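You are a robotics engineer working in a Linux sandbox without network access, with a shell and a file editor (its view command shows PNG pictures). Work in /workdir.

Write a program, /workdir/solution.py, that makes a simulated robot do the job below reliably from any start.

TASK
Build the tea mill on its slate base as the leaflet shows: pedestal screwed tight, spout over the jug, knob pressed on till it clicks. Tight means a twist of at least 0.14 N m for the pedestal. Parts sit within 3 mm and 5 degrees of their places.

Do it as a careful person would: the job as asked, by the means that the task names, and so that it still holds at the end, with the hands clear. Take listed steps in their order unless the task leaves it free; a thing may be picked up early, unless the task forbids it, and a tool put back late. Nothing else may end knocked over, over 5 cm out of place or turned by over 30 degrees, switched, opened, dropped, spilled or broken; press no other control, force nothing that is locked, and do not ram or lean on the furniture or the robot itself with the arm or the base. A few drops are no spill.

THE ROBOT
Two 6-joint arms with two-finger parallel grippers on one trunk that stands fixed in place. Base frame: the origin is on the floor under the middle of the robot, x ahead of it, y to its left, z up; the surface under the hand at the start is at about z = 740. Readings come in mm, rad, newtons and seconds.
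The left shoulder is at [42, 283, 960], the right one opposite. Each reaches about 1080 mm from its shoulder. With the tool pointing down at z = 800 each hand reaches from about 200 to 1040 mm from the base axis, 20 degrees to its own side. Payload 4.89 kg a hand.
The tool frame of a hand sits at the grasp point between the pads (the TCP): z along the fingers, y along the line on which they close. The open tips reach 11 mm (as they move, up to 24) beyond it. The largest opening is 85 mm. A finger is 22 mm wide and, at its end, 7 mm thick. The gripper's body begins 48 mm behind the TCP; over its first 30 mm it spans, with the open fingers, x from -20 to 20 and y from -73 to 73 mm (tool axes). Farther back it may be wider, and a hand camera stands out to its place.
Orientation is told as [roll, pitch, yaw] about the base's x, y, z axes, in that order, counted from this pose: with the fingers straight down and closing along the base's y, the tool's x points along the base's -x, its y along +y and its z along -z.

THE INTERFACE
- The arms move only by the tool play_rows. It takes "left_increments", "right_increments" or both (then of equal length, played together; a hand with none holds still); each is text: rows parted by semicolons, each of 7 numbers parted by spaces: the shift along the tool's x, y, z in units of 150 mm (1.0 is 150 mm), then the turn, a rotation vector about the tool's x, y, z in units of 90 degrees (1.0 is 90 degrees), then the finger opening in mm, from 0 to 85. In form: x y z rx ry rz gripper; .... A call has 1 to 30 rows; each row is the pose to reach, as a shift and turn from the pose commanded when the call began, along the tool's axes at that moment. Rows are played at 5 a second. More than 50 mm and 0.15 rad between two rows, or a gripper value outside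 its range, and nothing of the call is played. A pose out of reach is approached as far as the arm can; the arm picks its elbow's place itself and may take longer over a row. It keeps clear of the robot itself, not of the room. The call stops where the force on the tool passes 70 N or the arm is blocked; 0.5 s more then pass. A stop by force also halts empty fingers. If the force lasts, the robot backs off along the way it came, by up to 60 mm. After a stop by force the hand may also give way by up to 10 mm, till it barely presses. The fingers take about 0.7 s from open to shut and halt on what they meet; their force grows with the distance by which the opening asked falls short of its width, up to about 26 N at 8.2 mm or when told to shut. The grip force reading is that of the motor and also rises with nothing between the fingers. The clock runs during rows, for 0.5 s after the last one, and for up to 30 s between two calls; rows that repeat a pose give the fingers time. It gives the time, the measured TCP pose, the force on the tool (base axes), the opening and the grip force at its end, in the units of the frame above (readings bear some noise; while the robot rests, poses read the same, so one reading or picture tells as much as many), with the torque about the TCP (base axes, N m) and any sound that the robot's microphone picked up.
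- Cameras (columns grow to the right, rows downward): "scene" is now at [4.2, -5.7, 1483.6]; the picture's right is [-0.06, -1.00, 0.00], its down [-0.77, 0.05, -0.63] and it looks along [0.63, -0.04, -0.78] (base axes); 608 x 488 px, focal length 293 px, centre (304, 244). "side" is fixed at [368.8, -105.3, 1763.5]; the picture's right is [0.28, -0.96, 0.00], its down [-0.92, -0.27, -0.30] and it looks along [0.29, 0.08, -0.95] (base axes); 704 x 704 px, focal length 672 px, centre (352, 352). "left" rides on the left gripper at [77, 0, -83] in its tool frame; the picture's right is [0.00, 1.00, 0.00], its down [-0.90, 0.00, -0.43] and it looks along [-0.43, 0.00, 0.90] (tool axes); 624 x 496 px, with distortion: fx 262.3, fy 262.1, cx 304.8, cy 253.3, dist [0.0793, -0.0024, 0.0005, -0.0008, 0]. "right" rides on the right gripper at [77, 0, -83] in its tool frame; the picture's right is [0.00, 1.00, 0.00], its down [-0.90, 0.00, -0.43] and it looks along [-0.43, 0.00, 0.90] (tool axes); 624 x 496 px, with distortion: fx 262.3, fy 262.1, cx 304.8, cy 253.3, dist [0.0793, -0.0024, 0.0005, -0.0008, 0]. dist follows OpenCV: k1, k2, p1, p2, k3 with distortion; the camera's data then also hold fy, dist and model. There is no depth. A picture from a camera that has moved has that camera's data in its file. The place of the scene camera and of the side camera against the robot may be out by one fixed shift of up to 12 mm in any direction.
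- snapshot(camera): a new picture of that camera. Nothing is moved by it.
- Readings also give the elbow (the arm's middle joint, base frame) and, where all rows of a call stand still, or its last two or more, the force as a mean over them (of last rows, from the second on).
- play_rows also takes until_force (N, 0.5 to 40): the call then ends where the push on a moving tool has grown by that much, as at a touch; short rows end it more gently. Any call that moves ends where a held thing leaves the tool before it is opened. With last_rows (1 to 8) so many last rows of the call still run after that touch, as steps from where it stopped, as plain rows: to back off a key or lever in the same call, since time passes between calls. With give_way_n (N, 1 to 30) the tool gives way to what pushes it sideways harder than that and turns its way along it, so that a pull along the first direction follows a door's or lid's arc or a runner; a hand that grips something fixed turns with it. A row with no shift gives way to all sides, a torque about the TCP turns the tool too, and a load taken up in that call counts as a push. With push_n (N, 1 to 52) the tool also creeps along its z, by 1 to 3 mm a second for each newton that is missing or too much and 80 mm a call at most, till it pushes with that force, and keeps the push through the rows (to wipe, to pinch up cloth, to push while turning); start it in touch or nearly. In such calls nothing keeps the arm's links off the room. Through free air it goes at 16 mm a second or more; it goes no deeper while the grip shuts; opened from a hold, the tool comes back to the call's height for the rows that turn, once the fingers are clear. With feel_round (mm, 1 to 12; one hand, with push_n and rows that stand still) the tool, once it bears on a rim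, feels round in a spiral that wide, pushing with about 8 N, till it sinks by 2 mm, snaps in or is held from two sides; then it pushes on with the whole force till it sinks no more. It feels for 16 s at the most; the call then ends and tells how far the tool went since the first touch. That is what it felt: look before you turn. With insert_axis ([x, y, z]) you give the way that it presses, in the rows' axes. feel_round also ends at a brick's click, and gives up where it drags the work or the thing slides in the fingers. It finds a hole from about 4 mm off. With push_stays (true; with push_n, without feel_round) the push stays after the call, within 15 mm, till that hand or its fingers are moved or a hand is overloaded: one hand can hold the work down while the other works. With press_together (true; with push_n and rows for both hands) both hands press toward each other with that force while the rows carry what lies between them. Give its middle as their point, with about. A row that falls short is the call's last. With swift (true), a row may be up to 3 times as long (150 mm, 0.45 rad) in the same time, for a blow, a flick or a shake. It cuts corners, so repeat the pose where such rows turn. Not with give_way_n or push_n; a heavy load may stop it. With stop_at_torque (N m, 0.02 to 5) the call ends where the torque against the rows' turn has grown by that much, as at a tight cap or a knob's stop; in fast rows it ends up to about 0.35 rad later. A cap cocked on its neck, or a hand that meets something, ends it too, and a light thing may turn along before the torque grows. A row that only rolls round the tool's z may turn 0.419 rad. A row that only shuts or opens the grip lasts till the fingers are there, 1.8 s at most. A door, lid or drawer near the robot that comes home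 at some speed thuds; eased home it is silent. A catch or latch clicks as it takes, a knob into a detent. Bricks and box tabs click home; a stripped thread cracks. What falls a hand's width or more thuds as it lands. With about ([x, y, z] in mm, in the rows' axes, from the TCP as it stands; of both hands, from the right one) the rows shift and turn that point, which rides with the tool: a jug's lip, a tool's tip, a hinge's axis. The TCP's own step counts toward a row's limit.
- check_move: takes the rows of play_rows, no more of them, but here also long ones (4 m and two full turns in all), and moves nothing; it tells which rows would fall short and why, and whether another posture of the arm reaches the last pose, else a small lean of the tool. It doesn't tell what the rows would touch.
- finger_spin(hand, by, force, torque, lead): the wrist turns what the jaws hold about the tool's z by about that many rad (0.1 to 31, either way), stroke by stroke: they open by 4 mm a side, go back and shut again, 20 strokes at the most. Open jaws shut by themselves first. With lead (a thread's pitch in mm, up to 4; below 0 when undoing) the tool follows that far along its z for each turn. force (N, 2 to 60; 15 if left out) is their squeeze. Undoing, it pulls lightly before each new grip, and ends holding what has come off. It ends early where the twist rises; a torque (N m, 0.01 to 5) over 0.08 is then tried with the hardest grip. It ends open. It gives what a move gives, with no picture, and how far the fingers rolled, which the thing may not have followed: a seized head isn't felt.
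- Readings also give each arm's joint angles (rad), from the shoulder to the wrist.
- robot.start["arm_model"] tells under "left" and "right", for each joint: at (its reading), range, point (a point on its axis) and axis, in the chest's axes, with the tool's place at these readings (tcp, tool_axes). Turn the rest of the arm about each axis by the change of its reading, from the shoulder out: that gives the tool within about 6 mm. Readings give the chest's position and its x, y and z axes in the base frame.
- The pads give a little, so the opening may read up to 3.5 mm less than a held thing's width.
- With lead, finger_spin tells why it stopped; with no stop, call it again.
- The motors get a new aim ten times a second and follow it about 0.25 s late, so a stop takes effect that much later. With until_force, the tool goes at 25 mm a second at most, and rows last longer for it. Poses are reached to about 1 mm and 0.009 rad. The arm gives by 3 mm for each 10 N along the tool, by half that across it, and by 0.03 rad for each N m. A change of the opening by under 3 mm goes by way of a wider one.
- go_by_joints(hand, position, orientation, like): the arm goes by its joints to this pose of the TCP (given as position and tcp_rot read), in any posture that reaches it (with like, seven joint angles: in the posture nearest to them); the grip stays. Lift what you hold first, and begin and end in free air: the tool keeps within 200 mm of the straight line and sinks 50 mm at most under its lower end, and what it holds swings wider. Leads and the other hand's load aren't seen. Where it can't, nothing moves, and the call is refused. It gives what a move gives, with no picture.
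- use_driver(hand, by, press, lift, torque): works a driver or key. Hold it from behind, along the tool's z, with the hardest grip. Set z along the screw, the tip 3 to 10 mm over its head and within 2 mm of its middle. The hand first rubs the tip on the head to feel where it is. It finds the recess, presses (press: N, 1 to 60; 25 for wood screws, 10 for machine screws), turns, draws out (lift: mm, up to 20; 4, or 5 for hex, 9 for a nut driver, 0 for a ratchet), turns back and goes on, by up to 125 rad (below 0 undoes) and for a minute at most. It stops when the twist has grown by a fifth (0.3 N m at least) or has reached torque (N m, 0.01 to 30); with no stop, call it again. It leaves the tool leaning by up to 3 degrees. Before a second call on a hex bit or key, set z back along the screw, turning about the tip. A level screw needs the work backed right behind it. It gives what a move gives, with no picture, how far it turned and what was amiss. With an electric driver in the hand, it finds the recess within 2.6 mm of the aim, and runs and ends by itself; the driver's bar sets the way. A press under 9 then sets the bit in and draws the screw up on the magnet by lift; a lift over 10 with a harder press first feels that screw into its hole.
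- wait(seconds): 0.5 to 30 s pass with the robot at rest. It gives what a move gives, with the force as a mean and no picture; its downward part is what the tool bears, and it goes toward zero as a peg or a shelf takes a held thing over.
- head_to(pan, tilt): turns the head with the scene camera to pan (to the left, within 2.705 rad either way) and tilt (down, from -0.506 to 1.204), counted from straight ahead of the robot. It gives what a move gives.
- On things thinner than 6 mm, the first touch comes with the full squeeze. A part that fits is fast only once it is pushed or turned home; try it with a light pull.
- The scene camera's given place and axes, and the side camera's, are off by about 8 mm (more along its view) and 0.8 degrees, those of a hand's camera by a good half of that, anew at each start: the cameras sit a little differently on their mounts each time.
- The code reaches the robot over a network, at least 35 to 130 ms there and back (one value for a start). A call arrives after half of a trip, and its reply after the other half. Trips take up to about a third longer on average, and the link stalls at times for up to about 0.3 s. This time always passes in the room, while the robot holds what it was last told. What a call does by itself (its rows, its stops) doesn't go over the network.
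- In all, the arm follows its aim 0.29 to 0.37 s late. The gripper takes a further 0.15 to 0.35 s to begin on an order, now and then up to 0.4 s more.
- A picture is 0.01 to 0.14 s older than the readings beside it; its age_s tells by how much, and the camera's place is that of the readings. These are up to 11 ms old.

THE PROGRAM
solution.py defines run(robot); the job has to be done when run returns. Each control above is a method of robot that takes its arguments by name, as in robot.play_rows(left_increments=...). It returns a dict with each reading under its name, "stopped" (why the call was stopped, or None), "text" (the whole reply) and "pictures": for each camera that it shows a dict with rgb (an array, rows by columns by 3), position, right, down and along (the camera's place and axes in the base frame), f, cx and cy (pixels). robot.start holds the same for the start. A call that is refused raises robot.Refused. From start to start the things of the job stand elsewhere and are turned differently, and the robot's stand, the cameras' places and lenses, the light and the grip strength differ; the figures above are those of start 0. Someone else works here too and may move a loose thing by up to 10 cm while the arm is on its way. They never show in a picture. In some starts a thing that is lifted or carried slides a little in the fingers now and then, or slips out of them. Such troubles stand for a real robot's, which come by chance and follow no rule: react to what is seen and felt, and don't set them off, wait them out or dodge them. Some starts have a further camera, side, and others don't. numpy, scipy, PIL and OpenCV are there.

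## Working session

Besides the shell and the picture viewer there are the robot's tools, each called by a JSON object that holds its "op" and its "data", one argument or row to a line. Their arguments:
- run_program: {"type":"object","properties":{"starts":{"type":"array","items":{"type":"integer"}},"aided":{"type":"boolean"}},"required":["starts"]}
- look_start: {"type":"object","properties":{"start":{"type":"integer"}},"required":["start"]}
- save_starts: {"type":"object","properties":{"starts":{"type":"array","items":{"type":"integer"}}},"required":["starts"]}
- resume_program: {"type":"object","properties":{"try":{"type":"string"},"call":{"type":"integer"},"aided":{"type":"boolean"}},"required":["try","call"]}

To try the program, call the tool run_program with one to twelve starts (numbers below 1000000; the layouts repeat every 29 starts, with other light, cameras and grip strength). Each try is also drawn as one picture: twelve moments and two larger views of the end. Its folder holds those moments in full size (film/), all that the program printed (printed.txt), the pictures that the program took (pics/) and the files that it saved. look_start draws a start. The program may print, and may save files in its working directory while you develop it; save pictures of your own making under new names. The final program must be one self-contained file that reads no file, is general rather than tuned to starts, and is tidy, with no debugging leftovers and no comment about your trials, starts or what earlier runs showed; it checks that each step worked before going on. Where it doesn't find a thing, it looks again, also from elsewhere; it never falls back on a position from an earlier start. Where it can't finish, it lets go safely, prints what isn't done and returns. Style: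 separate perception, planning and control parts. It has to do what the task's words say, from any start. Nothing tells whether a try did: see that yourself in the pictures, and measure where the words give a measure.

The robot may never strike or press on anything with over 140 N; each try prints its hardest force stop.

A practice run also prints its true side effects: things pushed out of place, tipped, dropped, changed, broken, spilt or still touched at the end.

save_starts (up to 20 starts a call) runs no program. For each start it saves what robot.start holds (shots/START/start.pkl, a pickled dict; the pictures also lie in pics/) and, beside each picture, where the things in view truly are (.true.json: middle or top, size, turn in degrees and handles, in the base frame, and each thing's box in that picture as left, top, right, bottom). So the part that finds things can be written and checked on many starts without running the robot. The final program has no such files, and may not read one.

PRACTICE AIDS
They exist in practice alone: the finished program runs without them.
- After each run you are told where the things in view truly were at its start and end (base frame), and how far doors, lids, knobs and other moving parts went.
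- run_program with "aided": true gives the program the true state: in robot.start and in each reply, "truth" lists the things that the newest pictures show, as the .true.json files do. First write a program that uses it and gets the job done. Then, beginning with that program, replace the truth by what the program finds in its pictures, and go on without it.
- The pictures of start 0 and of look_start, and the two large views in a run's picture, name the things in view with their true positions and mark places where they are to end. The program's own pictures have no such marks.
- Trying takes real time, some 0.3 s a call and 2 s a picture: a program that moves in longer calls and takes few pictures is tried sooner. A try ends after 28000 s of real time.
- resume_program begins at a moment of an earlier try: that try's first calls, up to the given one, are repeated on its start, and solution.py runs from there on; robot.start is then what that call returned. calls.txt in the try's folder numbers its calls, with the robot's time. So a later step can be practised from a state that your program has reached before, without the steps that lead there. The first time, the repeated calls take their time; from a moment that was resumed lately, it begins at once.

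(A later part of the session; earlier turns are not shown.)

```bash
cd /workdir; cat src/d_search.py src/e_scene.py
```

```text
# =============================================================================
# Perception: searching the table for things
# =============================================================================

CELL = 4.0
LEVELS = np.arange(3.0, 62.0, 6.0)
TABLE_MARGIN = 24.0
LIKELY, SURE = 0.45, 0.62          # qualities at which a part counts as found, and as found beyond doubt

# A part may stand, lean on a board's edge, lie or be upside down:
# (tilt, directions searched, directions fitted).
RESTS = ((0.0, 1, 1), (0.28, 8, 8), (1.5, 16, 4), (2.88, 6, 2), (np.pi, 1, 1))


def square(centre, reach):
    """The area within this reach of a point."""
    return centre[:2] - reach, centre[:2] + reach


class ColourMap:
    """The colours that the pictures show, on average, at the cells of a grid over the table.

    `area` is (low corner, high corner); `floor` gives the height at points (x, y),
    and the grid has a layer at each of `levels` above it.
    """

    def __init__(self, pictures, area, floor, levels=(0.0,), obstacles=()):
        ticks = [np.arange(low, high, CELL) for low, high in zip(*area)]
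        self.cells = np.stack(np.meshgrid(*ticks, indexing="ij"), -1)
        self.floor = ndimage.uniform_filter(floor(self.cells) + np.zeros(self.cells.shape[:2]), 5)
        self._shares = np.zeros((len(levels), *self.floor.shape, len(COLOURS)), np.float32)
        for picture in pictures:
            colours = picture.colours * picture.free_pixels(obstacles)[..., None]
            for layer, level in zip(self._shares, levels):
                pixels = picture.project(np.dstack([self.cells, self.floor + level]).astype(np.float32))
                inside = picture.frames(pixels, 1)
                column, row = np.round(pixels[inside]).astype(int).T
                layer[inside] += colours[row, column]
        self._shares /= np.maximum(self._shares.sum(-1, keepdims=True), 1)

    def share(self, *colours):
        """How much of these colours, or of those taken for them, each cell shows."""
        return self._shares @ KINSHIP[[COLOURS.index(colour) for colour in colours]].max(0)


def stencil_grid(reach):
    ticks = np.arange(-np.ceil(reach / CELL) - 3, np.ceil(reach / CELL) + 4) * CELL
    return np.stack(np.meshgrid(ticks, ticks, [0.0], indexing="ij"), -1)[:, :, 0]


def stencil(inside):
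    """Weights that reward a colour within a body (layers of cells) and punish it round about."""
    footprint = inside.any(0)
    around = ndimage.binary_dilation(footprint, iterations=3) & ~ndimage.binary_dilation(footprint)
    around = around & inside.any((1, 2))[:, None, None]
    return (inside / inside.sum() - around / around.sum()).astype(np.float32)


def correlate(share, weights):
    return sum(cv2.filter2D(layer, -1, kernel, borderType=cv2.BORDER_CONSTANT)
               for layer, kernel in zip(share, weights) if kernel.any())


def peaks(scores, count, apart, allowed=True):
    """The best places in a stack of score maps; for each, (map, row, column) from the best map down."""
    scores = np.array(scores) * allowed
    best, reach = scores.max(0), int(apart / CELL)
    for _ in range(count):
        row, column = np.unravel_index(best.argmax(), best.shape)
        if best[row, column] < 0.1:
            return
        low = max(row - reach, 0), max(column - reach, 0)
        window = np.s_[low[0]:row + reach + 1, low[1]:column + reach + 1]
        near = scores[(..., *window)]
        yield [(index, *np.add(low, np.unravel_index(near[index].argmax(), near[index].shape)))
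               for index in np.argsort(-near.max((1, 2)))]
        best[window] = 0


def find_rectangles(seen, colour, size, count, allowed=True):
    """Poses of the likeliest rectangles of this colour in a flat colour map, best first."""
    grid, yaws = stencil_grid(norm(size) / 2), np.linspace(-np.pi / 2, np.pi / 2, 60, endpoint=False)
    share = seen.share(colour)
    scores = [correlate(share, stencil((np.abs(grid @ turn(UP * yaw))[None, ..., :2] < np.divide(size, 2)).all(-1)))
              for yaw in yaws]
    return [level_pose(*seen.cells[row, column], seen.floor[row, column], yaws[index])
            for (index, row, column), *_ in peaks(scores, count, 80, allowed)]


def best_of(things):
    return max(things, key=lambda thing: thing.quality, default=None)


def plainest(*fits):
    """The first of these fits of one thing that shows about as well as the last, the freest one."""
    margin = 0.05 + 1 / np.sqrt(fits[-1].edges + 5)
    return next(thing for thing in fits if thing.support > fits[-1].support - margin)


def showing(thing, pictures, count=4):
    """The nearest of the pictures that have a thing's middle in view."""
    pictures = [picture for picture in pictures if picture.shows(thing.middle[None])[0]]
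    return sorted(pictures, key=lambda picture: norm(picture.pose.origin - thing.middle))[:count]


def find_slate(shape, pictures, area, table):
    """The slate (whose shape may take in what stands on it), or None."""
    seen = ColourMap(pictures, area, lambda cells: table + SLATE_TOP)
    slate = best_of(fit(Thing(shape, top @ level_pose(z=-SLATE_TOP, yaw=yaw)), pictures, SLIDING, ROUGH)
                    for top in find_rectangles(seen, "slate", 2 * SLATE.body.high[:2], 2) for yaw in (0, np.pi))
    return slate if slate and slate.likeness > 0.5 else None


def find_boards(pictures, area, table):
    """The boards that parts lie on."""
    seen = ColourMap(pictures, area, lambda cells: table + BOARD_TOP)
    boards = [fit(Thing(BOARD, top @ level_pose(z=-BOARD_TOP)), pictures, SLIDING)
              for top in find_rectangles(seen, "wood", 2 * BOARD.body.high[:2], 2)]
    return [board for board in boards if board.likeness > 0.45]


def find_boss(boards, pictures, obstacles):
    """The wooden boss that stands on one of the boards, or None."""
    return best_of(fit(Thing(BOSS, board.pose @ level_pose(offset, 0, BOARD_TOP)), pictures,
                       (1, 1, 1e-2, 1e-4, 1e-4, 1), NARROW, obstacles)
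                   for board in boards for offset in (BOSS_OFFSET, -BOSS_OFFSET))


def table_cells(seen):
    """The cells of a flat colour map that lie well within the table's outline."""
    bare = ndimage.binary_opening(seen.share("table")[0] > 0.7, iterations=4)
    cells = np.zeros(bare.shape, np.uint8)
    if bare.any():
        cv2.fillConvexPoly(cells, cv2.convexHull(np.argwhere(bare)[:, ::-1].astype(np.int32)), 1)
    return ndimage.binary_erosion(cells, iterations=int(TABLE_MARGIN / CELL))


def find_leaflet(pictures, area, table):
    """The leaflet, by the white hem on which it stands, or None."""
    seen = ColourMap(pictures, area, lambda cells: table)
    leaflet = best_of(fit(Thing(LEAFLET, hem @ level_pose(x=-12)), pictures, SLIDING, ROUGH)
                      for hem in find_rectangles(seen, "grey", (24, 420), 3, table_cells(seen)))
    return leaflet if leaflet and leaflet.quality > 0.3 else None


@lru_cache(maxsize=None)
def attitudes(shape):
    """The ways in which a part may rest: (tilt, pose over a spot on the floor, stencil)."""
    body = shape.body
    grid = stencil_grid(np.hypot(body.radius, body.height / 2)) + UP * LEVELS[:, None, None, None]
    rests = []
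    for tilt, count, _ in RESTS:
        for way in circle(count):
            axes = turn(heading(way) * tilt)
            lowest = (body.surface[0] @ axes[2]).min() + (BOARD_TOP / 2 if 0 < tilt < 1 else 0)
            pose = Pose(-axes[:, 2] * [1, 1, 0] * body.height / 2 - UP * lowest, axes)
            rests.append((tilt, pose, stencil(body.encloses(pose.inward(grid)))))
    return rests


def overlap(thing, other):
    """Whether two parts would be inside each other."""
    return isinstance(other.shape.body, Lathe) and any(
        outer.shape.body.encloses(outer.pose.inward(inner.points)).mean() > 0.12
        for inner, outer in ((thing, other), (other, thing)))


def shaken(thing, pictures, obstacles=()):
    """A fitted part, fitted again from poses round about for as long as that fits better."""
    height = UP * thing.shape.body.height / 2
    nudges = [Pose(shift * 2.5) for shift in (*heading(circle(4)), UP, -UP)]
    nudges += [Pose(height, turn(axis * 0.18)) @ Pose(-height) for axis in heading(circle(4))]
    while thing.support < 0.75:
        better = best_of(fit(thing.at(thing.pose @ nudge), pictures, FREE, (3,) + NARROW, obstacles)
                         for nudge in nudges)
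        if better.quality < thing.quality + 0.02:
            break
        thing = better
    return thing


def with_spout(dish, pictures, obstacles=(), spread=FREE):
    """The dish, turned about its axis to where the pictures show its spout."""
    spout, bowl = Shape("spout", DISH.pieces[1:]), Thing(shape_of("bowl", DISH.body), dish.pose)
    poses = [dish.pose @ level_pose(yaw=yaw) for yaw in circle(60)]
    likeness = [colour_likeness(Thing(spout, pose), pictures, (bowl, *obstacles)) for pose in poses]
    likeliest = poses[ndimage.uniform_filter1d(likeness, 3, mode="wrap").argmax()]
    return best_of(fit(Thing(DISH, pose @ level_pose(yaw=yaw)), pictures, spread, (3,) + NARROW, obstacles)
                   for pose in (dish.pose, likeliest) for yaw in (-0.055, 0, 0.055))


def refined(thing, pictures, obstacles):
    """A part that is known roughly, fitted freely and with care."""
    body = Thing(Shape(thing.shape.name, thing.shape.pieces[:1]), thing.pose)
    body = shaken(fit(body, pictures, FREE, WIDE, obstacles), pictures, obstacles)
    return with_spout(body, pictures, obstacles) if thing.shape is DISH else replace(body, shape=thing.shape)


def fit_at_peak(shape, place, seen, pictures, obstacles):
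    """The best fit of a part at one place of a colour map, over the ways it may rest; or None."""
    body, rests = Shape(shape.name, shape.pieces[:1]), attitudes(shape)
    fits = []
    for tilt, _, tries in RESTS:
        for index, row, column in [rest for rest in place if rests[rest[0]][0] == tilt][:tries]:
            spot = np.r_[seen.cells[row, column], seen.floor[row, column]]
            guess = Thing(body, rests[index][1].shifted(spot))
            views = showing(guess, pictures)
            if len(views) > 1:
                thing = fit(guess, views, (10, 10, 10, 0.3, 0.3, 0.3), (6,) + WIDE, obstacles)
                if abs(thing.points[:, 2].min() - spot[2]) < BOARD_TOP + 2:
                    fits.append(thing)
        if fits and best_of(fits).quality > SURE + 0.1:
            break
    thing = max(fits, key=lambda thing: thing.quality * thing.edges ** 0.2, default=None)
    views = showing(thing, pictures) if thing else []
    if not views or thing.quality < 0.3:
        return None
    return refined(replace(thing, shape=shape), views, obstacles)


def find_part(shape, seen, allowed, pictures, obstacles, rivals=(), places=6):
    """A part of this shape at the allowed cells of a colour map that is none of the rivals; or None."""
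    share = seen.share(*{COLOURS[index] for index in shape.surface[2]})
    for rival in rivals:
        if isinstance(rival.shape.body, Lathe) and rival.shape is not BOSS:
            allowed = allowed & (norm(seen.cells - rival.middle[:2]) > rival.shape.body.radius + CELL)
    scores = [correlate(share, weights) for _, _, weights in attitudes(shape)]
    found = []
    for place in peaks(scores, places, shape.body.radius, allowed):
        thing = fit_at_peak(shape, place, seen, pictures, obstacles)
        if thing and thing.quality > LIKELY and not any(overlap(thing, rival) for rival in rivals):
            found.append(thing)
            if thing.quality > SURE:
                break
    return best_of(found)


def find_on_top(shape, support, pictures, obstacles):
    """A part that rests on another one, or None."""
    reach = support.shape.body.radius + CELL
    seen = ColourMap(pictures, square(support.middle, reach + 60), lambda cells: support.top - 4, LEVELS)
    return find_part(shape, seen, norm(seen.cells - support.middle[:2]) < reach, pictures, obstacles, places=2)


def find_at_seat(part, seat, pictures, obstacles):
    """A part that has fallen onto its own seat, squarely or askew; or None."""
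    shifts = [0 * UP, *(UP * part.entry * share + way * 7 for share in (0.5, 1) for way in heading(circle(6)))]
    thing = best_of(fit(Thing(part.shape, seat.shifted(shift)), pictures, FREE, (6,) + WIDE, obstacles)
                    for shift in shifts)
    thing = refined(thing, pictures, obstacles)
    return thing if thing.quality > LIKELY else None


# =============================================================================
# Perception: what is known of the table and the things on it
# =============================================================================

TABLE_HEIGHT = 740.0
TABLE_AREA = (np.array([180.0, -800.0]), np.array([1100.0, 720.0]))
CLUTTER_HEIGHT = 130.0
# A wall shelf overhangs the table's right end: its box, with y counted from the table's left edge.
SHELF = np.array([(100.0, -1600.0, 1215.0), (1200.0, -1230.0, 2000.0)])
TRAVEL_HEIGHT = 88.0               # of the hand's lowest point over the table: above any loose part
BERTH = 170.0                      # this near the mill, which may be shifted, the hand keeps above its top
LEANING = 0.6                      # a part tilted by more than this counts as lying


class Scene:
    """The table, the slate with the parts `built` on it, and the parts that lie `loose`.

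    For a part that has gone astray, `last_seen` tells where to look first.
    """

    def __init__(self):
        self.table = TABLE_HEIGHT
        self.slate = self.leaflet = self.boss = None
        self.boards, self.loose, self.built = [], {}, {}
        self.last_seen = {}
        self.shelf = SHELF + [0, 640, 0]
        self.clutter = np.zeros((0, 3))
        self.bare_spots = np.zeros((0, 2))
        self._open_cells = None

    def floor(self, places):
        """The height of the table, or of the slab that lies on it, at places (x, y)."""
        height = np.full(np.shape(places)[:-1], self.table)
        points = np.concatenate([places, height[..., None]], -1)
        for slab in (*self.boards, self.slate):
            corner = slab.shape.body.high
            height[(np.abs(slab.pose.inward(points)[..., :2]) < corner[:2]).all(-1)] = self.table + corner[2]
        return height

    def standing(self, *but):
        """The things that may hide others, but for the given parts."""
        parts = [thing for part, thing in (*self.loose.items(), *self.built.items()) if part not in but]
        return [thing for thing in (self.leaflet, self.boss, *parts) if thing]

    def solids(self, *but):
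        return [self.slate, *self.boards, *self.standing(*but)]

    @property
    def stud(self):
        return self.slate.pose.outward([*STUD_AT, SLATE_TOP])

    def near_mill(self, place):
        return norm((place - self.stud)[:2]) < BERTH

    def headroom(self, place):
        """The height above which the hand and its load pass over a place."""
        tops = []
        if self.near_mill(place):
            unseen = max((part.shape.body.height for part in self.last_seen), default=0)
            tops = [thing.top + 15 + unseen for thing in self.built.values()]
            tops += [thing.top + 15 for thing in self.loose.values() if self.near_mill(thing.middle)]
        return max([self.table + TRAVEL_HEIGHT, *tops])

    def missing(self):
        return [part for part in PARTS if part not in self.built]

    def lies(self, part):
        return part in self.loose and self.loose[part].pose.tilt > LEANING

    def covered(self, part):
        """Whether other parts are stacked over a built one."""
        return part.shape not in (JUG, CUP) and any(
            later.base and later in self.built for later in PARTS[PARTS.index(part) + 1:])

    def seat(self, part):
        """Where a part belongs: level on the part below it, turned as the slate is.

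        It is drawn a little toward the stud's axis, so that the play of the joints doesn't add up.
        """
        if not part.base:
            return self.slate.pose @ level_pose(*part.seat)
        below = (self.built[part.base].pose if part.base in self.built else self.seat(part.base)).origin
        drift = (self.stud - below) * [1, 1, 0]
        return level_pose(*(below + unit(drift) * min(norm(drift) / 2, 0.7) + part.seat), self.slate.pose.yaw)

    def misfit(self, part, thing):
        """How far a thing is from a part's seat: sideways, upward, and by what angle."""
        step = self.seat(part).inverse() @ thing.pose
        return float(norm(step.origin[:2])), float(step.origin[2]), max(step.tilt, abs(step.yaw) * (part.shape is DISH))

    def on_thread(self, part):
        """Whether a loose part has been started on its stud."""
        if part.fastening != "screw":
            return False
        aside, above, _ = self.misfit(part, self.loose[part])
        return aside < 3 and above < 7

    def note_built(self, part, thing):
        """Take a part as fitted; it is level and at its seat's height."""
        self.loose.pop(part, None)
        self.built[part] = thing.at(level_pose(*thing.pose.origin[:2], self.seat(part).origin[2], thing.pose.yaw))

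    def lose(self, part, place):
        self.loose.pop(part, None)
        self.built.pop(part, None)
        self.last_seen[part] = np.array(place, float)

    def rule_out(self, place):
        """Take note that the table isn't bare here."""
        self.bare_spots = self.bare_spots[norm(self.bare_spots - place[:2]) > 70]

    def lay_out(self, pictures):
        """Find the slate, the boards and the leaflet in views of the whole table; tells if the slate is there."""
        self.slate = find_slate(SLATE, pictures, TABLE_AREA, self.table)
        self.boards = find_boards(pictures, TABLE_AREA, self.table)
        self.leaflet = find_leaflet(pictures, TABLE_AREA, self.table)
        return self.slate is not None

    def calibrate(self, cameras, slates, pictures):
        """Calibrate on sightings of the slate, the newest last, and on the boards in views of the whole table."""
        self.table, things = calibrate(cameras, slates + [(board, pictures) for board in self.boards], self.table)
        self.slate, *self.boards = things[len(slates) - 1:]
        if self.leaflet:
            lowered = self.leaflet.pose.shifted(UP * (self.table - self.leaflet.pose.origin[2]))
            self.leaflet = fit(self.leaflet.at(lowered), pictures, SLIDING)

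    def map_table(self, pictures):
        """Find the table's edge, its clutter and its bare spots in views of the whole table."""
        seen = ColourMap(pictures, TABLE_AREA, self.floor, obstacles=self.standing(*PARTS))
        top = table_cells(seen)
        self.shelf = np.minimum(self.shelf, SHELF + [0, seen.cells[top][:, 1].max() + TABLE_MARGIN, 0])
        foreign = (seen.share("table", "wood")[0] < 0.5) & (seen.floor < self.table + 4)
        foreign = ndimage.binary_opening(foreign, np.ones((27, 27)))
        self._open_cells = top & ~ndimage.binary_dilation(foreign, iterations=2)
        rim = seen.cells[top & foreign & ~ndimage.binary_erosion(foreign)][::2]
        rim = np.c_[rim, np.full(len(rim), self.table)]
        if self.leaflet:
            rim = rim[(np.abs(self.leaflet.pose.inward(rim)[:, :2] - [190, 0]) > [220, 300]).any(1)]
        self.clutter = np.concatenate([rim + UP * height for height in np.linspace(10, CLUTTER_HEIGHT, 6)])
        self.bare_spots = seen.cells[ndimage.distance_transform_edt(self._open_cells) * CELL > 50][::23]

    def search(self, parts, pictures, area=TABLE_AREA):
        """Look for parts in an area of the table: the larger ones first, and once more for any missed."""
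        seen = ColourMap(pictures, area, self.floor, LEVELS, self.standing(*PARTS)[:1] + list(self.built.values()))
        index = np.round((seen.cells - TABLE_AREA[0]) / CELL).astype(int).transpose(2, 0, 1)
        allowed = ndimage.map_coordinates(self._open_cells, index, order=0)
        for part in set(parts) & set(self.loose):
            self.lose(part, self.loose[part].middle)
        parts = sorted(parts, key=lambda part: -len(part.shape.surface[0]) * part.shape.body.radius)
        for part in parts * min(len(parts), 2):
            others = self.standing()
            thing = part not in self.loose and find_part(part.shape, seen, allowed, pictures, others, others)
            if thing:
                self._note_loose(part, thing, showing(thing, pictures))
        self.boss = self.boss or find_boss(self.boards, pictures, self.standing())

    def search_above(self, part, pictures):
        """Look for a part on its own seat and on the other parts, near where it was last seen."""
        place, others = self.last_seen[part], self.standing()
        supports = [thing for thing in (*self.built.values(), *self.loose.values())
                    if norm((thing.middle - place)[:2]) < 220 and len(showing(thing, pictures)) > 1]
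        found = []
        if self.near_mill(place) and (not part.base or part.base in self.built):
            found.append(find_at_seat(part, self.seat(part), pictures, others))
        for support in sorted(supports, key=lambda thing: norm(thing.middle - place)):
            if not any(thing and thing.quality > SURE for thing in found):
                found.append(find_on_top(part.shape, support, pictures, others))
        thing = best_of(filter(None, found))
        if thing:
            self._note_loose(part, thing, showing(thing, pictures))

    def _note_loose(self, part, thing, pictures):
        """Keep a freely fitted part: standing on the floor, or else level, if it shows about as well so."""
        height, obstacles, plainer = UP * thing.shape.body.height, self.standing(part), []
        if thing.shape is RING and thing.pose.tilt > np.pi / 2:
            thing = thing.at(thing.pose @ Pose(height, turn([np.pi, 0, 0])))
        if thing.pose.tilt < LEANING:
            level = Pose(thing.middle - height / 2, swing(thing.pose.axis, UP) @ thing.pose.axes)
            level = fit(thing.at(level), pictures, LEVEL, (3,) + NARROW, obstacles)
            drops = self.table + np.array([0, BOARD_TOP, SLATE_TOP]) - level.pose.origin[2]
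            plainer = [fit(level.at(level.pose.shifted(UP * drop)), pictures, SLIDING, NARROW, obstacles)
                       for drop in drops if abs(drop) < 3] + [level]
        self.loose[part] = plainest(*plainer, thing)
        self.last_seen.pop(part, None)

    def refit(self, part, pictures):
        """Fit a loose part anew in close views; tells whether all of them show it there."""
        obstacles = self.standing(part)
        thing = refined(self.loose[part], pictures, obstacles)
        if not all(judged(thing, [picture], obstacles).evident for picture in pictures):
            return False
        self._note_loose(part, thing, pictures)
        return True

    def notice_moves(self, pictures, *but):
        """Forget the loose parts whose places these pictures show to be empty."""
        for part, thing in list(self.loose.items()):
            obstacles = self.standing(part)
            views = [picture for picture in pictures if picture.shows(thing.points[::9], obstacles).mean() > 0.9]
            if part not in but and views and colour_likeness(thing, views[-1:], obstacles) < 0.45:
                self.lose(part, thing.middle)

    def track_slate(self, pictures):
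        """Follow the slate with all that is built on it; tells whether these pictures show it."""
        build = joined(self.slate, self.built.values())
        obstacles = self.standing(*self.built)
        found = fit(build, pictures, SLIDING, WIDE, obstacles)
        if min(judged(found, [picture], obstacles).support for picture in pictures) < LIKELY:
            found = find_slate(build.shape, pictures, square(build.pose.origin, 300), self.table)
            if not found or judged(found, pictures[-1:], obstacles).support < LIKELY:
                return False
        motion = found.pose @ build.pose.inverse()
        self.slate = self.slate.at(found.pose)
        self.built = {part: thing.at(motion @ thing.pose) for part, thing in self.built.items()}
        return True

    def refit_built(self, part, pictures):
        """Fit a built part's place and turn anew; gives it as these pictures show it."""
        thing = fit(self.built[part], pictures, SEATED, WIDE, self.standing(part))
        if thing.evident:
            self.built[part] = thing
        return thing

    def spout_error(self, dish, pictures):
        """Find anew where the built dish's spout points; gives the angle by which it is off."""
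        self.built[dish] = with_spout(self.built[dish], pictures, self.standing(dish), SEATED)
        return self.misfit(dish, self.built[dish])[2]

    def check_seated(self, part, pictures):
        """Fit a part that was let go on its seat, and take it as built if it sits right."""
        obstacles = self.standing(part)
        thing = refined(self.loose[part], pictures, obstacles)
        aside, above, angle = self.misfit(part, thing)
        if not thing.evident:
            self.lose(part, thing.middle)
        elif aside < 2.6 and abs(above) < 3 and angle < 0.05 + 0.8 / part.shape.body.radius:
            self.note_built(part, thing)
        else:
            self.loose[part] = thing
        return part in self.built

    def recheck(self, pictures):
        """Take as not fitted the uncovered parts that these pictures show to have left their seats."""
        for part, thing in list(self.built.items()):
            rim, obstacles = thing.points[thing.points[:, 2] > thing.top - 3], self.standing(part)
            views = [picture for picture in pictures if picture.shows(rim, obstacles).mean() > 0.6]
            if len(views) > 1 and not part.fastening and not self.covered(part):
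                thing = self.refit_built(part, views)
                if not thing.evident or thing.support < 0.6 or self.misfit(part, thing)[0] > 2.6:
                    self.loose[part] = self.built.pop(part)
                    self.check_seated(part, views)


def in_hand(held, picture):
    """Where a held part is in the tool's frame now, or None if the picture doesn't show it.

    One picture tells little of distance. So along the line of sight the part is put where it has
    slid straight down, or where it has kept its height if that would be next to no slide.
    """
    expected = held.at(picture.tool @ held.pose)
    free = shaken(fit(expected, [picture], (4, 4, 4, 0.1, 0.1, 0.2), WIDE), [picture])
    if not free.evident:
        return None
    slid = best_of(fit(expected.at(expected.pose.shifted(-UP * drop)), [picture], GRIPPED, NARROW)
                   for drop in (0, 2.5, 5, 7.5))
    sight, shift = unit(slid.middle - picture.pose.origin), slid.middle - expected.middle
    along = (shift[:2] @ sight[:2]) / max(sight[:2] @ sight[:2], 0.05)
    if shift[2] - along * sight[2] > -1.8:
        along = shift[2] / min(sight[2], -0.2)
    slid = fit(slid.at(slid.pose.shifted(-sight * along)), [picture], GRIPPED, NARROW)
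    seen = plainest(slid, free)
    return seen.at(picture.tool.inverse() @ seen.pose)
```

```bash
cd /workdir; cat src/f_plan.py src/g_control.py
```

```text
# =============================================================================
# Planning: the arm's reach, clearances, routes, grasps and places
# =============================================================================

CAMERA_BOX = np.array([(20.0, -26.0, -125.0), (102.0, 26.0, -68.0)])
LINK_RADIUS = 58.0
BODY_FRONT = 185.0                 # the hand keeps ahead of this x, clear of the trunk and the shoulders
# The box round the other hand when that is parked, with y counted toward its side.
PARKED_HAND = np.array([(140.0, 290.0, 1335.0), (420.0, 540.0, 2000.0)])
LEAST_SLACK = 0.05
ROW_SHIFT, ROW_TURN = 40.0, 0.13
LEAN_CAMERA_UP, LEAN_CAMERA_DOWN = 1.06, 0.52
# Roomy places (x, y toward the arm's side, height) for routes to go by, and side steps on the way there.
HUBS = ((480, 150, 300), (420, 40, 360), (560, 0, 320), (480, 300, 220))
SIDE_STEPS = ((0, 0, 0), (0, 0, 110), (0, 110, 0), (0, -110, 0), (-200, 0, 0), (-150, 150, 40), (-150, -150, 40))
HOVER = 22.0                       # between the hand or its load and what it is about to meet


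class Trouble(Exception):
    """A step did not go as meant; it may be tried again."""


class Stuck(Exception):
    """A step can't be done."""


class Arm:
    """The kinematics of one arm."""

    def __init__(self, start, side):
        model = start["arm_model"][side]
        chest = Pose(np.array(start["chest position"], float), np.array(start["chest axes"], float).T)
        moving = norm(np.array(model["axis"])) > 0.5
        self._home, self._limits = np.array(model["at"])[moving], np.array(model["range"])[moving]
        self._points = chest.outward(np.array(model["point"])[moving])
        self._axes = unit(np.array(model["axis"])[moving] @ chest.axes.T)
        self._tool = chest @ Pose(np.array(model["tcp"], float), np.array(model["tool_axes"], float).T)
        self._roll_sign = np.sign(self._axes[5] @ self._tool.axis)
        self._pointed = lru_cache(maxsize=4096)(self._point)
        self.shoulder = self._points[0]

    def _forward(self, joints):
        """The tool's pose, and a point on each joint's axis with that axis."""
        carried, points, axes = Pose(), [], []
        for point, axis, angle in zip(self._points, self._axes, joints - self._home):
            points.append(carried.outward(point))
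            axes.append(carried.axes @ axis)
            rotation = turn(axis * angle)
            carried = carried @ Pose(point - rotation @ point, rotation)
        return carried @ self._tool, np.array(points), np.array(axes)

    def _point(self, origin, direction):
        """Joint angles that put the tool here, pointing this way, in the arm's usual posture."""
        joints, direction = self._home.copy(), unit(direction)
        for _ in range(25):
            tool, points, axes = self._forward(joints)
            error = np.r_[origin - tool.origin, 300 * np.cross(tool.axis, direction)]
            if norm(error) < 1:
                return joints
            rates = np.c_[np.cross(axes, tool.origin - points),
                          300 * (axes - np.outer(axes @ tool.axis, tool.axis))][:5]
            step = np.linalg.solve(rates @ rates.T + 100 * np.eye(5), rates @ error)
            joints[:5] += step * min(1, 0.4 / np.abs(step).max())
        return None

    def joints(self, pose):
        """The joint angles for a pose of the tool, or None where it is out of reach."""
        joints = self._pointed(tuple(pose.origin.round()), tuple(pose.axis.round(2)))
        if joints is None:
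            return None
        tool, _, axes = self._forward(joints)
        return np.r_[joints[:5], wrap(joints[5] + turn_vector(pose.axes @ tool.axes.T) @ axes[5])]

    def slack(self, pose):
        """How far the joints are from their limits and the wrist from lining up; below 0 out of reach."""
        joints = self.joints(pose)
        if joints is None:
            return -1.0
        margins = np.minimum(joints - self._limits[:, 0], self._limits[:, 1] - joints)
        return min(*margins[:5], 3 * margins[5], abs(np.sin(joints[4])) - 0.3)

    def links(self, pose):
        """Points along the forearm and the wrist."""
        _, points, axes = self._forward(self.joints(pose))
        wrist = points[5] + axes[5] * ((points[4] - points[5]) @ axes[5])
        bends = [*points[2:5], wrist, (wrist + points[5]) / 2]
        return np.concatenate([np.linspace(a, b, 2 + int(norm(b - a) / 45)) for a, b in zip(bends, bends[1:])])

    def roll_between(self, start, goal):
        """The tool's turn about its own axis that the last joint makes between two poses."""
        ends = self.joints(start), self.joints(goal)
        return 0.0 if ends[0] is None or ends[1] is None else (ends[1][5] - ends[0][5]) * self._roll_sign

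    def glide(self, start, goal, step=ROW_SHIFT):
        """Poses a row apart along a straight line, turning the way round that the wrist can."""
        lean = turn_vector(swing(start.axis, goal.axis))
        roll = turn_vector((turn(lean) @ start.axes).T @ goal.axes)[2]
        roll += 2 * np.pi * np.round((self.roll_between(start, goal) - roll) / (2 * np.pi))
        shift = goal.origin - start.origin
        count = int(np.ceil(max(norm(shift) / step, np.hypot(norm(lean), roll) / ROW_TURN, 1e-3)))
        return [Pose(start.origin + shift * share, turn(lean * share) @ start.axes @ turn(UP * roll * share))
                for share in np.arange(1, count + 1) / count]


def overhead(arm, x, y, height=270):
    """A pose high over the table, with y counted toward the arm's own side."""
    return Pose(np.array([x, y * np.sign(arm.shoulder[1]), TABLE_HEIGHT + height]), tool_axes(0))


def parking(arm):
    """A pose so high that the other hand can work under it."""
    return overhead(arm, 340, 400, 610)


def scanning(arm, offset):
    """Poses from which the camera sees the arm's half of the table."""
    return [overhead(arm, x - offset / 2, y - offset)
            for x, y in ((570, 390), (720, 390), (720, 130), (570, 130), (420, 130), (420, 390))]


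def hand_boxes(gap, load=None, sweep=0.0):
    """Boxes in the tool's frame round the hand and its load, drawn out backward by `sweep`."""
    boxes = [*gripper_boxes(gap), CAMERA_BOX]
    if load:
        boxes.append([load.points.min(0), load.points.max(0)])
    return np.array(boxes) - [UP * sweep, UP * 0]


def least_corner(pose, boxes):
    """The least x, y and z that boxes in this frame reach."""
    return pose.origin + (boxes[:, :, None] * pose.axes).min(1).sum(-1).min(0)


def distance_to_boxes(points, boxes):
    """For each point the distance to the nearest box; below 0 inside one."""
    outside = np.maximum(boxes[:, 0] - points[:, None], points[:, None] - boxes[:, 1])
    return (norm(np.maximum(outside, 0)) + np.minimum(outside.max(-1), 0)).min(1)


def backed_off(pose, distance):
    return pose.shifted(-pose.axis * distance)


@dataclass(frozen=True)
class Grasp:
    """A pose of the tool at a part, the openings before and at the grip, and the way in."""
    pose: Pose
    opening: float
    width: float
    depth: float
    cost: float = 0.0

    @property
    def hover(self):
        return backed_off(self.pose, self.depth + HOVER)


class Planner:
    """Chooses poses and routes for one arm among the things of a scene.

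    `setbacks` are poses at which something went wrong; others are preferred to them.
    """
    FAR = 60.0

    def __init__(self, scene, arm):
        self.scene, self.arm = scene, arm
        self.setbacks = []
        self._other_hand = np.sort(PARKED_HAND * [1, -np.sign(arm.shoulder[1]), 1], 0)

    def clearances(self, pose, boxes, but=()):
        """Distances of the hand and of the arm from the table, from the robot and from each thing."""
        links, (rear, _, bottom) = self.arm.links(pose), least_corner(pose, boxes)
        gaps = [min(bottom, links[:, 2].min() - LINK_RADIUS) - self.scene.table,
                min(rear, links[-1, 0] - LINK_RADIUS) - BODY_FRONT,
                distance_to_boxes(links, np.array([self.scene.shelf, self._other_hand])).min() - LINK_RADIUS]
        for thing in self.scene.solids(*but):
            if distance_to_boxes(pose.inward(thing.middle[None]), boxes)[0] < thing.reach + self.FAR:
                gaps.append(distance_to_boxes(pose.inward(thing.points), boxes).min())
            if norm(links - thing.middle).min() < thing.reach + LINK_RADIUS + self.FAR:
                gaps.append(norm(thing.points[::3, None] - links).min() - LINK_RADIUS)
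        return np.array(gaps)

    def risk(self, pose, boxes, but=()):
        """A cost for coming near things or the joints' limits; 100 or more where the pose can't be taken."""
        slack = self.arm.slack(pose)
        if slack < LEAST_SLACK:
            return np.inf
        gaps = self.clearances(pose, boxes, but)
        clutter = distance_to_boxes(pose.inward(self.scene.clutter), boxes).min(initial=self.FAR)
        return float(np.exp(-gaps.clip(-15) / 6).sum() + 100 * (gaps < -0.5).sum()
                     + np.exp(-max(clutter, 0) / 15) + 20 * max(0.2 - slack, 0))

    def effort(self, start, goal):
        """A cost for the wrist's turn on the way to a pose, and for the setbacks near it."""
        distances = [norm(goal.twist_to(pose) * [1, 1, 1, 50, 50, 50]) for pose in self.setbacks]
        return 0.03 * abs(self.arm.roll_between(start, goal)) + 2 * np.exp(-np.array(distances) / 60).sum()

    def aloft(self, pose, boxes, extra=0.0):
        """The pose, raised if need be so that the boxes keep the scene's headroom."""
        lack = self.scene.headroom(pose.origin) + extra - least_corner(pose, boxes)[2]
        return pose.shifted(UP * max(lack, 0))

    def _routes(self, start, goal, boxes):
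        """Lists of corners from start to goal, the plainest and lowest first."""
        def raised(pose, extra):
            own_hang = pose.origin[2] - least_corner(pose, boxes)[2]
            return self.aloft(pose, boxes, extra + hang - own_hang)

        if norm((goal.origin - start.origin)[:2]) < 90:
            yield [start, goal]
        hang = max(pose.origin[2] - least_corner(pose, boxes)[2] for pose in (start, goal))
        low = raised(start, 0), raised(goal, 0)
        line = self.arm.glide(*low)
        halfway = line[(len(line) - 1) // 2]
        over_mill = [pose for pose in line if self.scene.near_mill(pose.origin)]
        over_mill = [pose for pose in over_mill[:1] + over_mill[-1:] if raised(pose, -5).origin[2] > pose.origin[2]]
        for extra in (0, 40, 85, 130, 180, 230):
            ends = raised(start, extra), raised(goal, extra)
            yield [start, ends[0], *(raised(pose, extra) for pose in over_mill), ends[1], goal]
            yield [start, low[0], raised(halfway, extra), low[1], goal]
            for near in (650, 520):
                bends = [pose.shifted([min(near - pose.origin[0], 0), 0, 0]) for pose in ends]
                yield [start, ends[0], *bends, ends[1], goal]

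    def _routes_by_hubs(self, start, goal, boxes, clear):
        """Lists of corners that lead to a roomy place by a way that is `clear`, turn there, and lead on."""
        def way_out(pose, hub):
            low, there = self.aloft(pose, boxes), self.aloft(Pose(overhead(self.arm, *hub).origin, pose.axes), boxes)
            return next(filter(clear, ([pose, low, low.shifted(step), there] for step in SIDE_STEPS)), None)

        for hub in HUBS:
            if (out := way_out(start, hub)) and (back := way_out(goal, hub)):
                yield out + back[::-1]

    def route(self, start, goal, gap, load=None):
        """Poses a row apart that lead the hand and its load clear of everything, pausing at corners."""
        boxes = hand_boxes(gap, load)
        ends = [(pose, self.clearances(pose, boxes).min(), self.arm.slack(pose))
                for pose in (start, goal) if self.arm.joints(pose) is not None]

        def passable(pose):
            wanted = min([berth] + [min(0.6 * room, room - 1) + 0.1 * norm((pose.origin - end.origin)[:2])
                                    for end, room, _ in ends])
            return (self.arm.slack(pose) > min([LEAST_SLACK] + [slack - 0.03 for _, _, slack in ends])
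                    and self.clearances(pose, boxes).min() > wanted)

        def legs(corners):
            return [self.arm.glide(a, b) for a, b in zip(corners, corners[1:]) if norm(a.twist_to(b)) > 1e-3]

        def clear(corners):
            return all(passable(pose) for leg in legs(corners) for pose in leg)

        for berth in (20.0, 4.0):
            for corners in chain(self._routes(start, goal, boxes), self._routes_by_hubs(start, goal, boxes, clear)):
                if clear(corners):
                    return [pose for leg in legs(corners) for pose in (*leg, leg[-1])] or [goal]
        raise Trouble("there is no clear way for the arm")

    def viewpoint(self, start, target, rise, gap, load=None, eyes=(), but=()):
        """A pose above a target that shows it well, and from another side than the given eyes."""
        boxes, options = hand_boxes(gap, load), []
        upright = swing(start.axes @ load.pose.axis, UP) @ start.axes if load else tool_axes(0)
        for lead, share in ((55, 1), (75, 1)) if load else ((0, 1), (40, 1), (80, 1), (0, 0.7), (-60, 0.7)):
            for yaw in circle(16):
                axes = turn(UP * yaw) @ upright
                pose = self.aloft(Pose(target + UP * rise * share - axes[:, 0] * lead, axes), boxes)
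                eye = pose.outward(CAMERA_IN_TOOL)
                hidden = any(thing.hides(target[None], eye)[0] for thing in self.scene.standing(*but))
                alike = sum(np.exp(-(norm(eye - other) / 75) ** 2) for other in eyes)
                flaws = 0.002 * abs(lead) + 2 * (1 - share) + 2 * hidden + 1.5 * alike
                options.append((self.effort(start, pose) + flaws, pose))
        best = (100, None)
        for cost, pose in sorted(options, key=lambda option: option[0]):
            if cost < best[0]:
                best = min(best, (cost + 12 * self.risk(pose, boxes), pose), key=lambda option: option[0])
        if best[1] is None:
            raise Trouble("there is no pose from which to look")
        return best[1]

    def views_of_slate(self, gap):
        """Close views of the slate from several sides and slants, as calibration needs them."""
        boxes, side = hand_boxes(gap), np.sign(self.arm.shoulder[1])
        sight, poses = unit([-0.24, 0, 0.97]), []
        for yaw, pitch, distance in ((1.5, 0.25, 180), (0, 0.2, 170), (0, -0.25, 200), (-1.5, 0, 190)):
            axes = tool_axes(side * yaw, pitch)
            pose = Pose(self.scene.slate.middle - axes @ (CAMERA_IN_TOOL + sight * distance), axes)
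            pose = self.aloft(pose, boxes, 8)
            poses += [pose] if self.risk(pose, boxes) < 1 else []
        return poses

    def _grasps_of_standing(self, part, thing):
        """Grasps along the part's axis, from above."""
        reach = Pose(UP * (part.tips + fingertip(part.width)))
        for yaw in circle(24):
            pose = thing.pose @ reach @ Pose(axes=tool_axes(yaw))
            cost = 0.0
            if part.shape is DISH:
                cost = 0.05 * (1 + np.cos(yaw))
                held = pose.inverse() @ thing.pose
                if part.base in self.scene.built and self.arm.slack(self.scene.seat(part) @ held.inverse()) < 0.3:
                    cost += 5
            yield pose, part.width, thing.shape.body.height - part.tips, cost

    def _grasps_of_lying(self, part, thing):
        """Grasps across the part's waist, leaning toward its top so that it can be turned upright."""
        height, width = part.waist
        across = norm(thing.pose.axis[:2]) > 0.2
        way = np.arctan2(thing.pose.axis[1], thing.pose.axis[0])
        for skew in (0, 0.08, -0.08, 0.17, -0.17) if across else circle(12):
            toward = heading(way + skew)
            for lean, side in ((LEAN_CAMERA_DOWN, 1), (0.35, 1), (0.18, 1), (0, 1), (LEAN_CAMERA_UP, -1), (0.8, -1)):
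                axis = -(UP * np.cos(lean) + toward * np.sin(lean))
                first = side * (toward * np.cos(lean) - UP * np.sin(lean))
                axes = np.stack([first, np.cross(axis, first), axis], 1)
                left = max(thing.pose.tilt - lean - (LEAN_CAMERA_UP if side > 0 else LEAN_CAMERA_DOWN), 0)
                for bite in (13, 9, 5, 2):
                    pose = Pose(thing.pose.outward(UP * height) + axis * (bite - fingertip(width)), axes)
                    depth = fingertip(width) - pose.inward(thing.points)[:, 2].min()
                    yield pose, width, depth, 2 * left + abs(skew) * across + 0.5 * (side < 0) + 2.5 / bite

    def grasp(self, part, start):
        """The best grasp of a loose part; its cost is 100 or more if there is none."""
        thing = self.scene.loose[part]
        kinds = self._grasps_of_standing if thing.pose.tilt < LEANING else self._grasps_of_lying
        options = [Grasp(pose, min(width + room, 85), width, depth, cost + narrow + self.effort(start, pose))
                   for pose, width, depth, cost in kinds(part, thing) for room, narrow in ((18, 0), (10, 0.25))]
        best = replace(options[0], cost=np.inf)
        for grasp in sorted(options, key=lambda grasp: grasp.cost):
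            if grasp.cost < best.cost and self.arm.slack(grasp.hover) > LEAST_SLACK:
                boxes = np.concatenate([hand_boxes(gap, sweep=grasp.depth + HOVER)
                                        for gap in (grasp.opening, grasp.width)])
                cost = grasp.cost + self.risk(grasp.pose, boxes, [part])
                best = replace(grasp, cost=cost) if cost < best.cost else best
        return best

    def reaches(self, place):
        """Whether the hand, pointing down, can work at this place and look at it."""
        return all(max(self.arm.slack(Pose(place + UP * rise, tool_axes(yaw))) for yaw in (0, 1.5)) > 0.25
                   for rise in (40, 150))

    def seating(self, part, held, gap, start):
        """The tool's pose with the held part on its seat, or None if the hand can't put it there."""
        boxes, seat = hand_boxes(gap, sweep=60), self.scene.seat(part)
        yaws = (seat.inverse() @ start @ held.pose).yaw + circle(24) if held.shape.round else [0]
        poses = [seat @ level_pose(yaw=yaw) @ held.pose.inverse() for yaw in yaws]
        costs = [self.risk(pose, boxes, [part.base]) + self.effort(start, pose)
                 + (np.inf if self.arm.slack(pose.shifted(UP * (part.entry + HOVER))) < LEAST_SLACK else 0)
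                 + (0.3 * (3 - self.arm.slack(pose)) if part.fastening == "screw" else 0) for pose in poses]
        pose = poses[np.argmin(costs)]
        return pose if min(costs) < 100 and pose.axis[2] < -np.cos(0.3) else None

    def resting(self, held, gap, start, suits):
        """The tool's pose with the held part as upright and as low as can be at a free spot that `suits`."""
        tilt = turn_vector(swing(-UP, held.pose.axis))
        limit = LEAN_CAMERA_UP if held.pose.axis[0] > 0 else LEAN_CAMERA_DOWN
        upright = swing(turn(tilt * min(1, (limit + 0.06) / max(norm(tilt), 1e-6))) @ -UP, UP)
        crowd = np.concatenate([thing.points[::5, :2] for thing in self.scene.solids()])
        spots = self.scene.bare_spots
        spots = spots[cKDTree(crowd).query(spots)[0] > held.shape.body.radius + 35]
        detours = (norm(spots - start.origin[:2]) + 0.7 * norm(spots - self.scene.slate.middle[:2])) / 400
        boxes, options = hand_boxes(gap, sweep=70), []
        height = -min((held.points @ upright[2]).min(), least_corner(Pose(axes=upright), boxes)[2] - 4)
        for detour, spot in sorted(zip(detours, map(tuple, spots)))[::3]:
            for yaw in circle(16) if len(options) < 50 and suits(np.r_[spot, self.scene.table]) else ():
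                axes = turn(UP * yaw) @ upright
                pose = Pose(np.r_[spot - (axes @ held.middle)[:2], self.scene.table + height], axes)
                risk = self.risk(pose, boxes)
                if risk < 100 and min(map(self.arm.slack, (backed_off(pose, 70), pose.shifted(UP * 130)))) > 0.2:
                    sideways = 1 - abs(np.sin(self.arm.joints(pose)[4]))
                    options.append((detour + self.effort(start, pose) + 6 * risk + 2 * sideways, pose))
        if not options:
            raise Trouble("there is no free spot to set the part down")
        return min(options, key=lambda option: option[0])[1]

    def spout_pinch(self, dish, start):
        """A grasp astride the spout, and the tool's poses that swing it round to its place."""
        seat, now = self.scene.seat(dish), self.scene.built[dish].pose
        error = (seat.inverse() @ now).yaw
        turns = [now @ level_pose(yaw=-angle) for angle in np.linspace(0, error, 2 + int(abs(error) / 0.05))]
        opening, width = 36.0, 15.5
        boxes = np.concatenate([hand_boxes(gap, sweep=10 + HOVER) for gap in (opening, width)])
        options = []
        for lean in (0.15, 0.3, 0.45):
            for yaw in (0, np.pi):
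                axes = turn([0, lean, 0]) @ tool_axes(yaw)
                arc = [frame @ Pose([57, 0, 14] - axes[:, 2] * fingertip(width), axes) for frame in turns]
                cost = max(self.risk(pose, boxes, [dish]) for pose in arc) + self.effort(start, arc[0]) + lean
                options.append((Grasp(arc[0], opening, width, 10, cost), arc))
        return min(options, key=lambda option: option[0].cost)


# =============================================================================
# Control: moving a hand, gripping, touching and turning
# =============================================================================

ROW_UNITS = np.array([150.0] * 3 + [np.pi / 2] * 3)
CALL_ROWS, CALL_TURN = 30, 2.6
WIDEST = 85.0
TOUCH = 4.0
THREAD_PITCH = 1.25
TIGHT = 0.2                        # N m, with a margin over the 0.14 that is asked


class Dropped(Trouble):
    """The held part has left the fingers."""


class Hand:
    """One arm with its gripper and its camera. What it holds is `held`, in the tool's frame.

    Rows are counted from the measured pose, so each call makes up for the error of the last.
    """

    def __init__(self, robot, side, scene, sounds):
        self.robot, self.side = robot, side
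        self.arm = Arm(robot.start, side)
        self.planner = Planner(scene, self.arm)
        self.camera = Camera()
        self.held = None
        self.sounds = sounds
        self._read(robot.start)
        self.goal = self.pose
        self._opening = self._grip_width = min(self.gap, WIDEST)

    def _read(self, reply):
        roll, pitch, yaw = reply[f"{self.side}_tcp_rot"]
        self.pose = Pose(np.array(reply[f"{self.side}_position"], float), tool_axes(yaw, pitch, roll))
        self.gap = float(reply[f"{self.side}_finger_gap"])
        self.sounds += [line for line in reply.get("text", "").splitlines() if line.startswith("heard")]

    def _call(self, control, **arguments):
        """Use one of the robot's controls; gives why it stopped, or an empty text."""
        try:
            reply = getattr(self.robot, control)(**arguments)
        except self.robot.Refused as refusal:
            raise Trouble(f"the robot refused a move: {refusal}") from refusal
        self._read(reply)
        stop = reply["stopped"] or ""
        if self.held and ("left the tool" in stop or self.gap < self._grip_width / 2):
            self.held = None
            raise Dropped("it slipped out of the fingers")
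        return stop

    def _play(self, poses, **options):
        rows = [np.r_[self.pose.twist_to(pose) / ROW_UNITS, self._opening] for pose in poses]
        text = "; ".join(" ".join(f"{value:.5f}" for value in row) for row in rows)
        return self._call("play_rows", **{f"{self.side}_increments": text}, **options)

    @property
    def load(self):
        """What the hand holds, in the base frame."""
        return self.held and self.held.at(self.pose @ self.held.pose)

    def follow(self, poses):
        """Go through poses that lie a row apart, in free air."""
        while poses:
            poses = self.arm.glide(self.pose, poses[0], 46)[:-1] + poses
            near = [norm(self.pose.twist_to(pose)[3:]) < CALL_TURN for pose in poses[:CALL_ROWS]] + [False]
            rows, poses = poses[:near.index(False)], poses[near.index(False):]
            stop = self._play(rows)
            error = self.pose.twist_to(rows[-1])
            if stop or norm(error[:3]) > 20 or norm(error[3:]) > 0.1:
                raise Trouble(f"the arm didn't get there: {stop or 'it fell short'}")

    def glide(self, goal, step=ROW_SHIFT):
        self.follow([*self.arm.glide(self.pose, goal, step), goal])

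    def travel(self, goal, opening=None):
        """Go to a pose by a clear route; empty fingers take the given opening on the way."""
        self.goal = goal
        poses = self.planner.route(self.pose, goal, max(self.gap, opening or 0), self.held)
        self._opening = opening or self._opening
        self.follow(poses)

    def settle(self, goal):
        """Make up for what the last move missed."""
        for _ in range(4):
            error = self.pose.twist_to(goal)
            if norm(error * [1, 1, 0.4, 50, 50, 25]) < 0.55:
                return
            if self._play([self.pose.twisted(0.8 * error)]):
                raise Trouble("the hand met something")

    def advance(self, goal, step, force=TOUCH):
        """Go straight toward a pose till the tool touches something; tells whether it did."""
        step = max(step, norm(goal.origin - self.pose.origin) / CALL_ROWS)
        return bool(self._play(self.arm.glide(self.pose, goal, step), until_force=force))

    def withdraw(self, distance):
        self.glide(backed_off(self.pose, distance), 10)

    def press(self, force, **options):
        self._play([self.pose] * 4, push_n=force, **options)

    def open(self, opening):
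        """Let go; gives what was held, in the base frame."""
        load, self.held, self._opening = self.load, None, min(opening, WIDEST)
        self._play([self.pose])
        return load

    def grip(self, thing, width):
        """Shut the fingers on a thing, which they draw into their middle."""
        self._opening = 0.0
        self._play([self.pose])
        if abs(self.gap - width) > 4.5:
            raise Trouble("the fingers didn't shut on it")
        held = thing.at(self.pose.inverse() @ thing.pose)
        axes = swing(held.pose.axis, unit(held.pose.axis * [1, 0, 1])) @ held.pose.axes
        self.held = held.at(Pose(held.middle * [1, 0, 1] - axes[:, 2] * held.shape.body.height / 2, axes))
        self._grip_width = self.gap

    def spin(self, angle):
        """Turn what lies between the fingers along its thread; tells whether it came tight."""
        self.held = None
        stop = self._call("finger_spin", hand=self.side, by=angle, force=20, torque=TIGHT,
                          lead=np.sign(angle) * THREAD_PITCH)
        self._opening = min(self.gap, WIDEST)
        return "rose to the torque" in stop

    def picture(self):
        """Take a picture; it also tells how a held part sits in the fingers now."""
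        shot = self.robot.snapshot(camera=self.side)["pictures"][self.side]
        picture = Picture(shot, self.camera, self.pose, self.gap)
        if self.held:
            self.held = in_hand(self.held, picture) or self.held
            picture.held = self.load
        return picture
```

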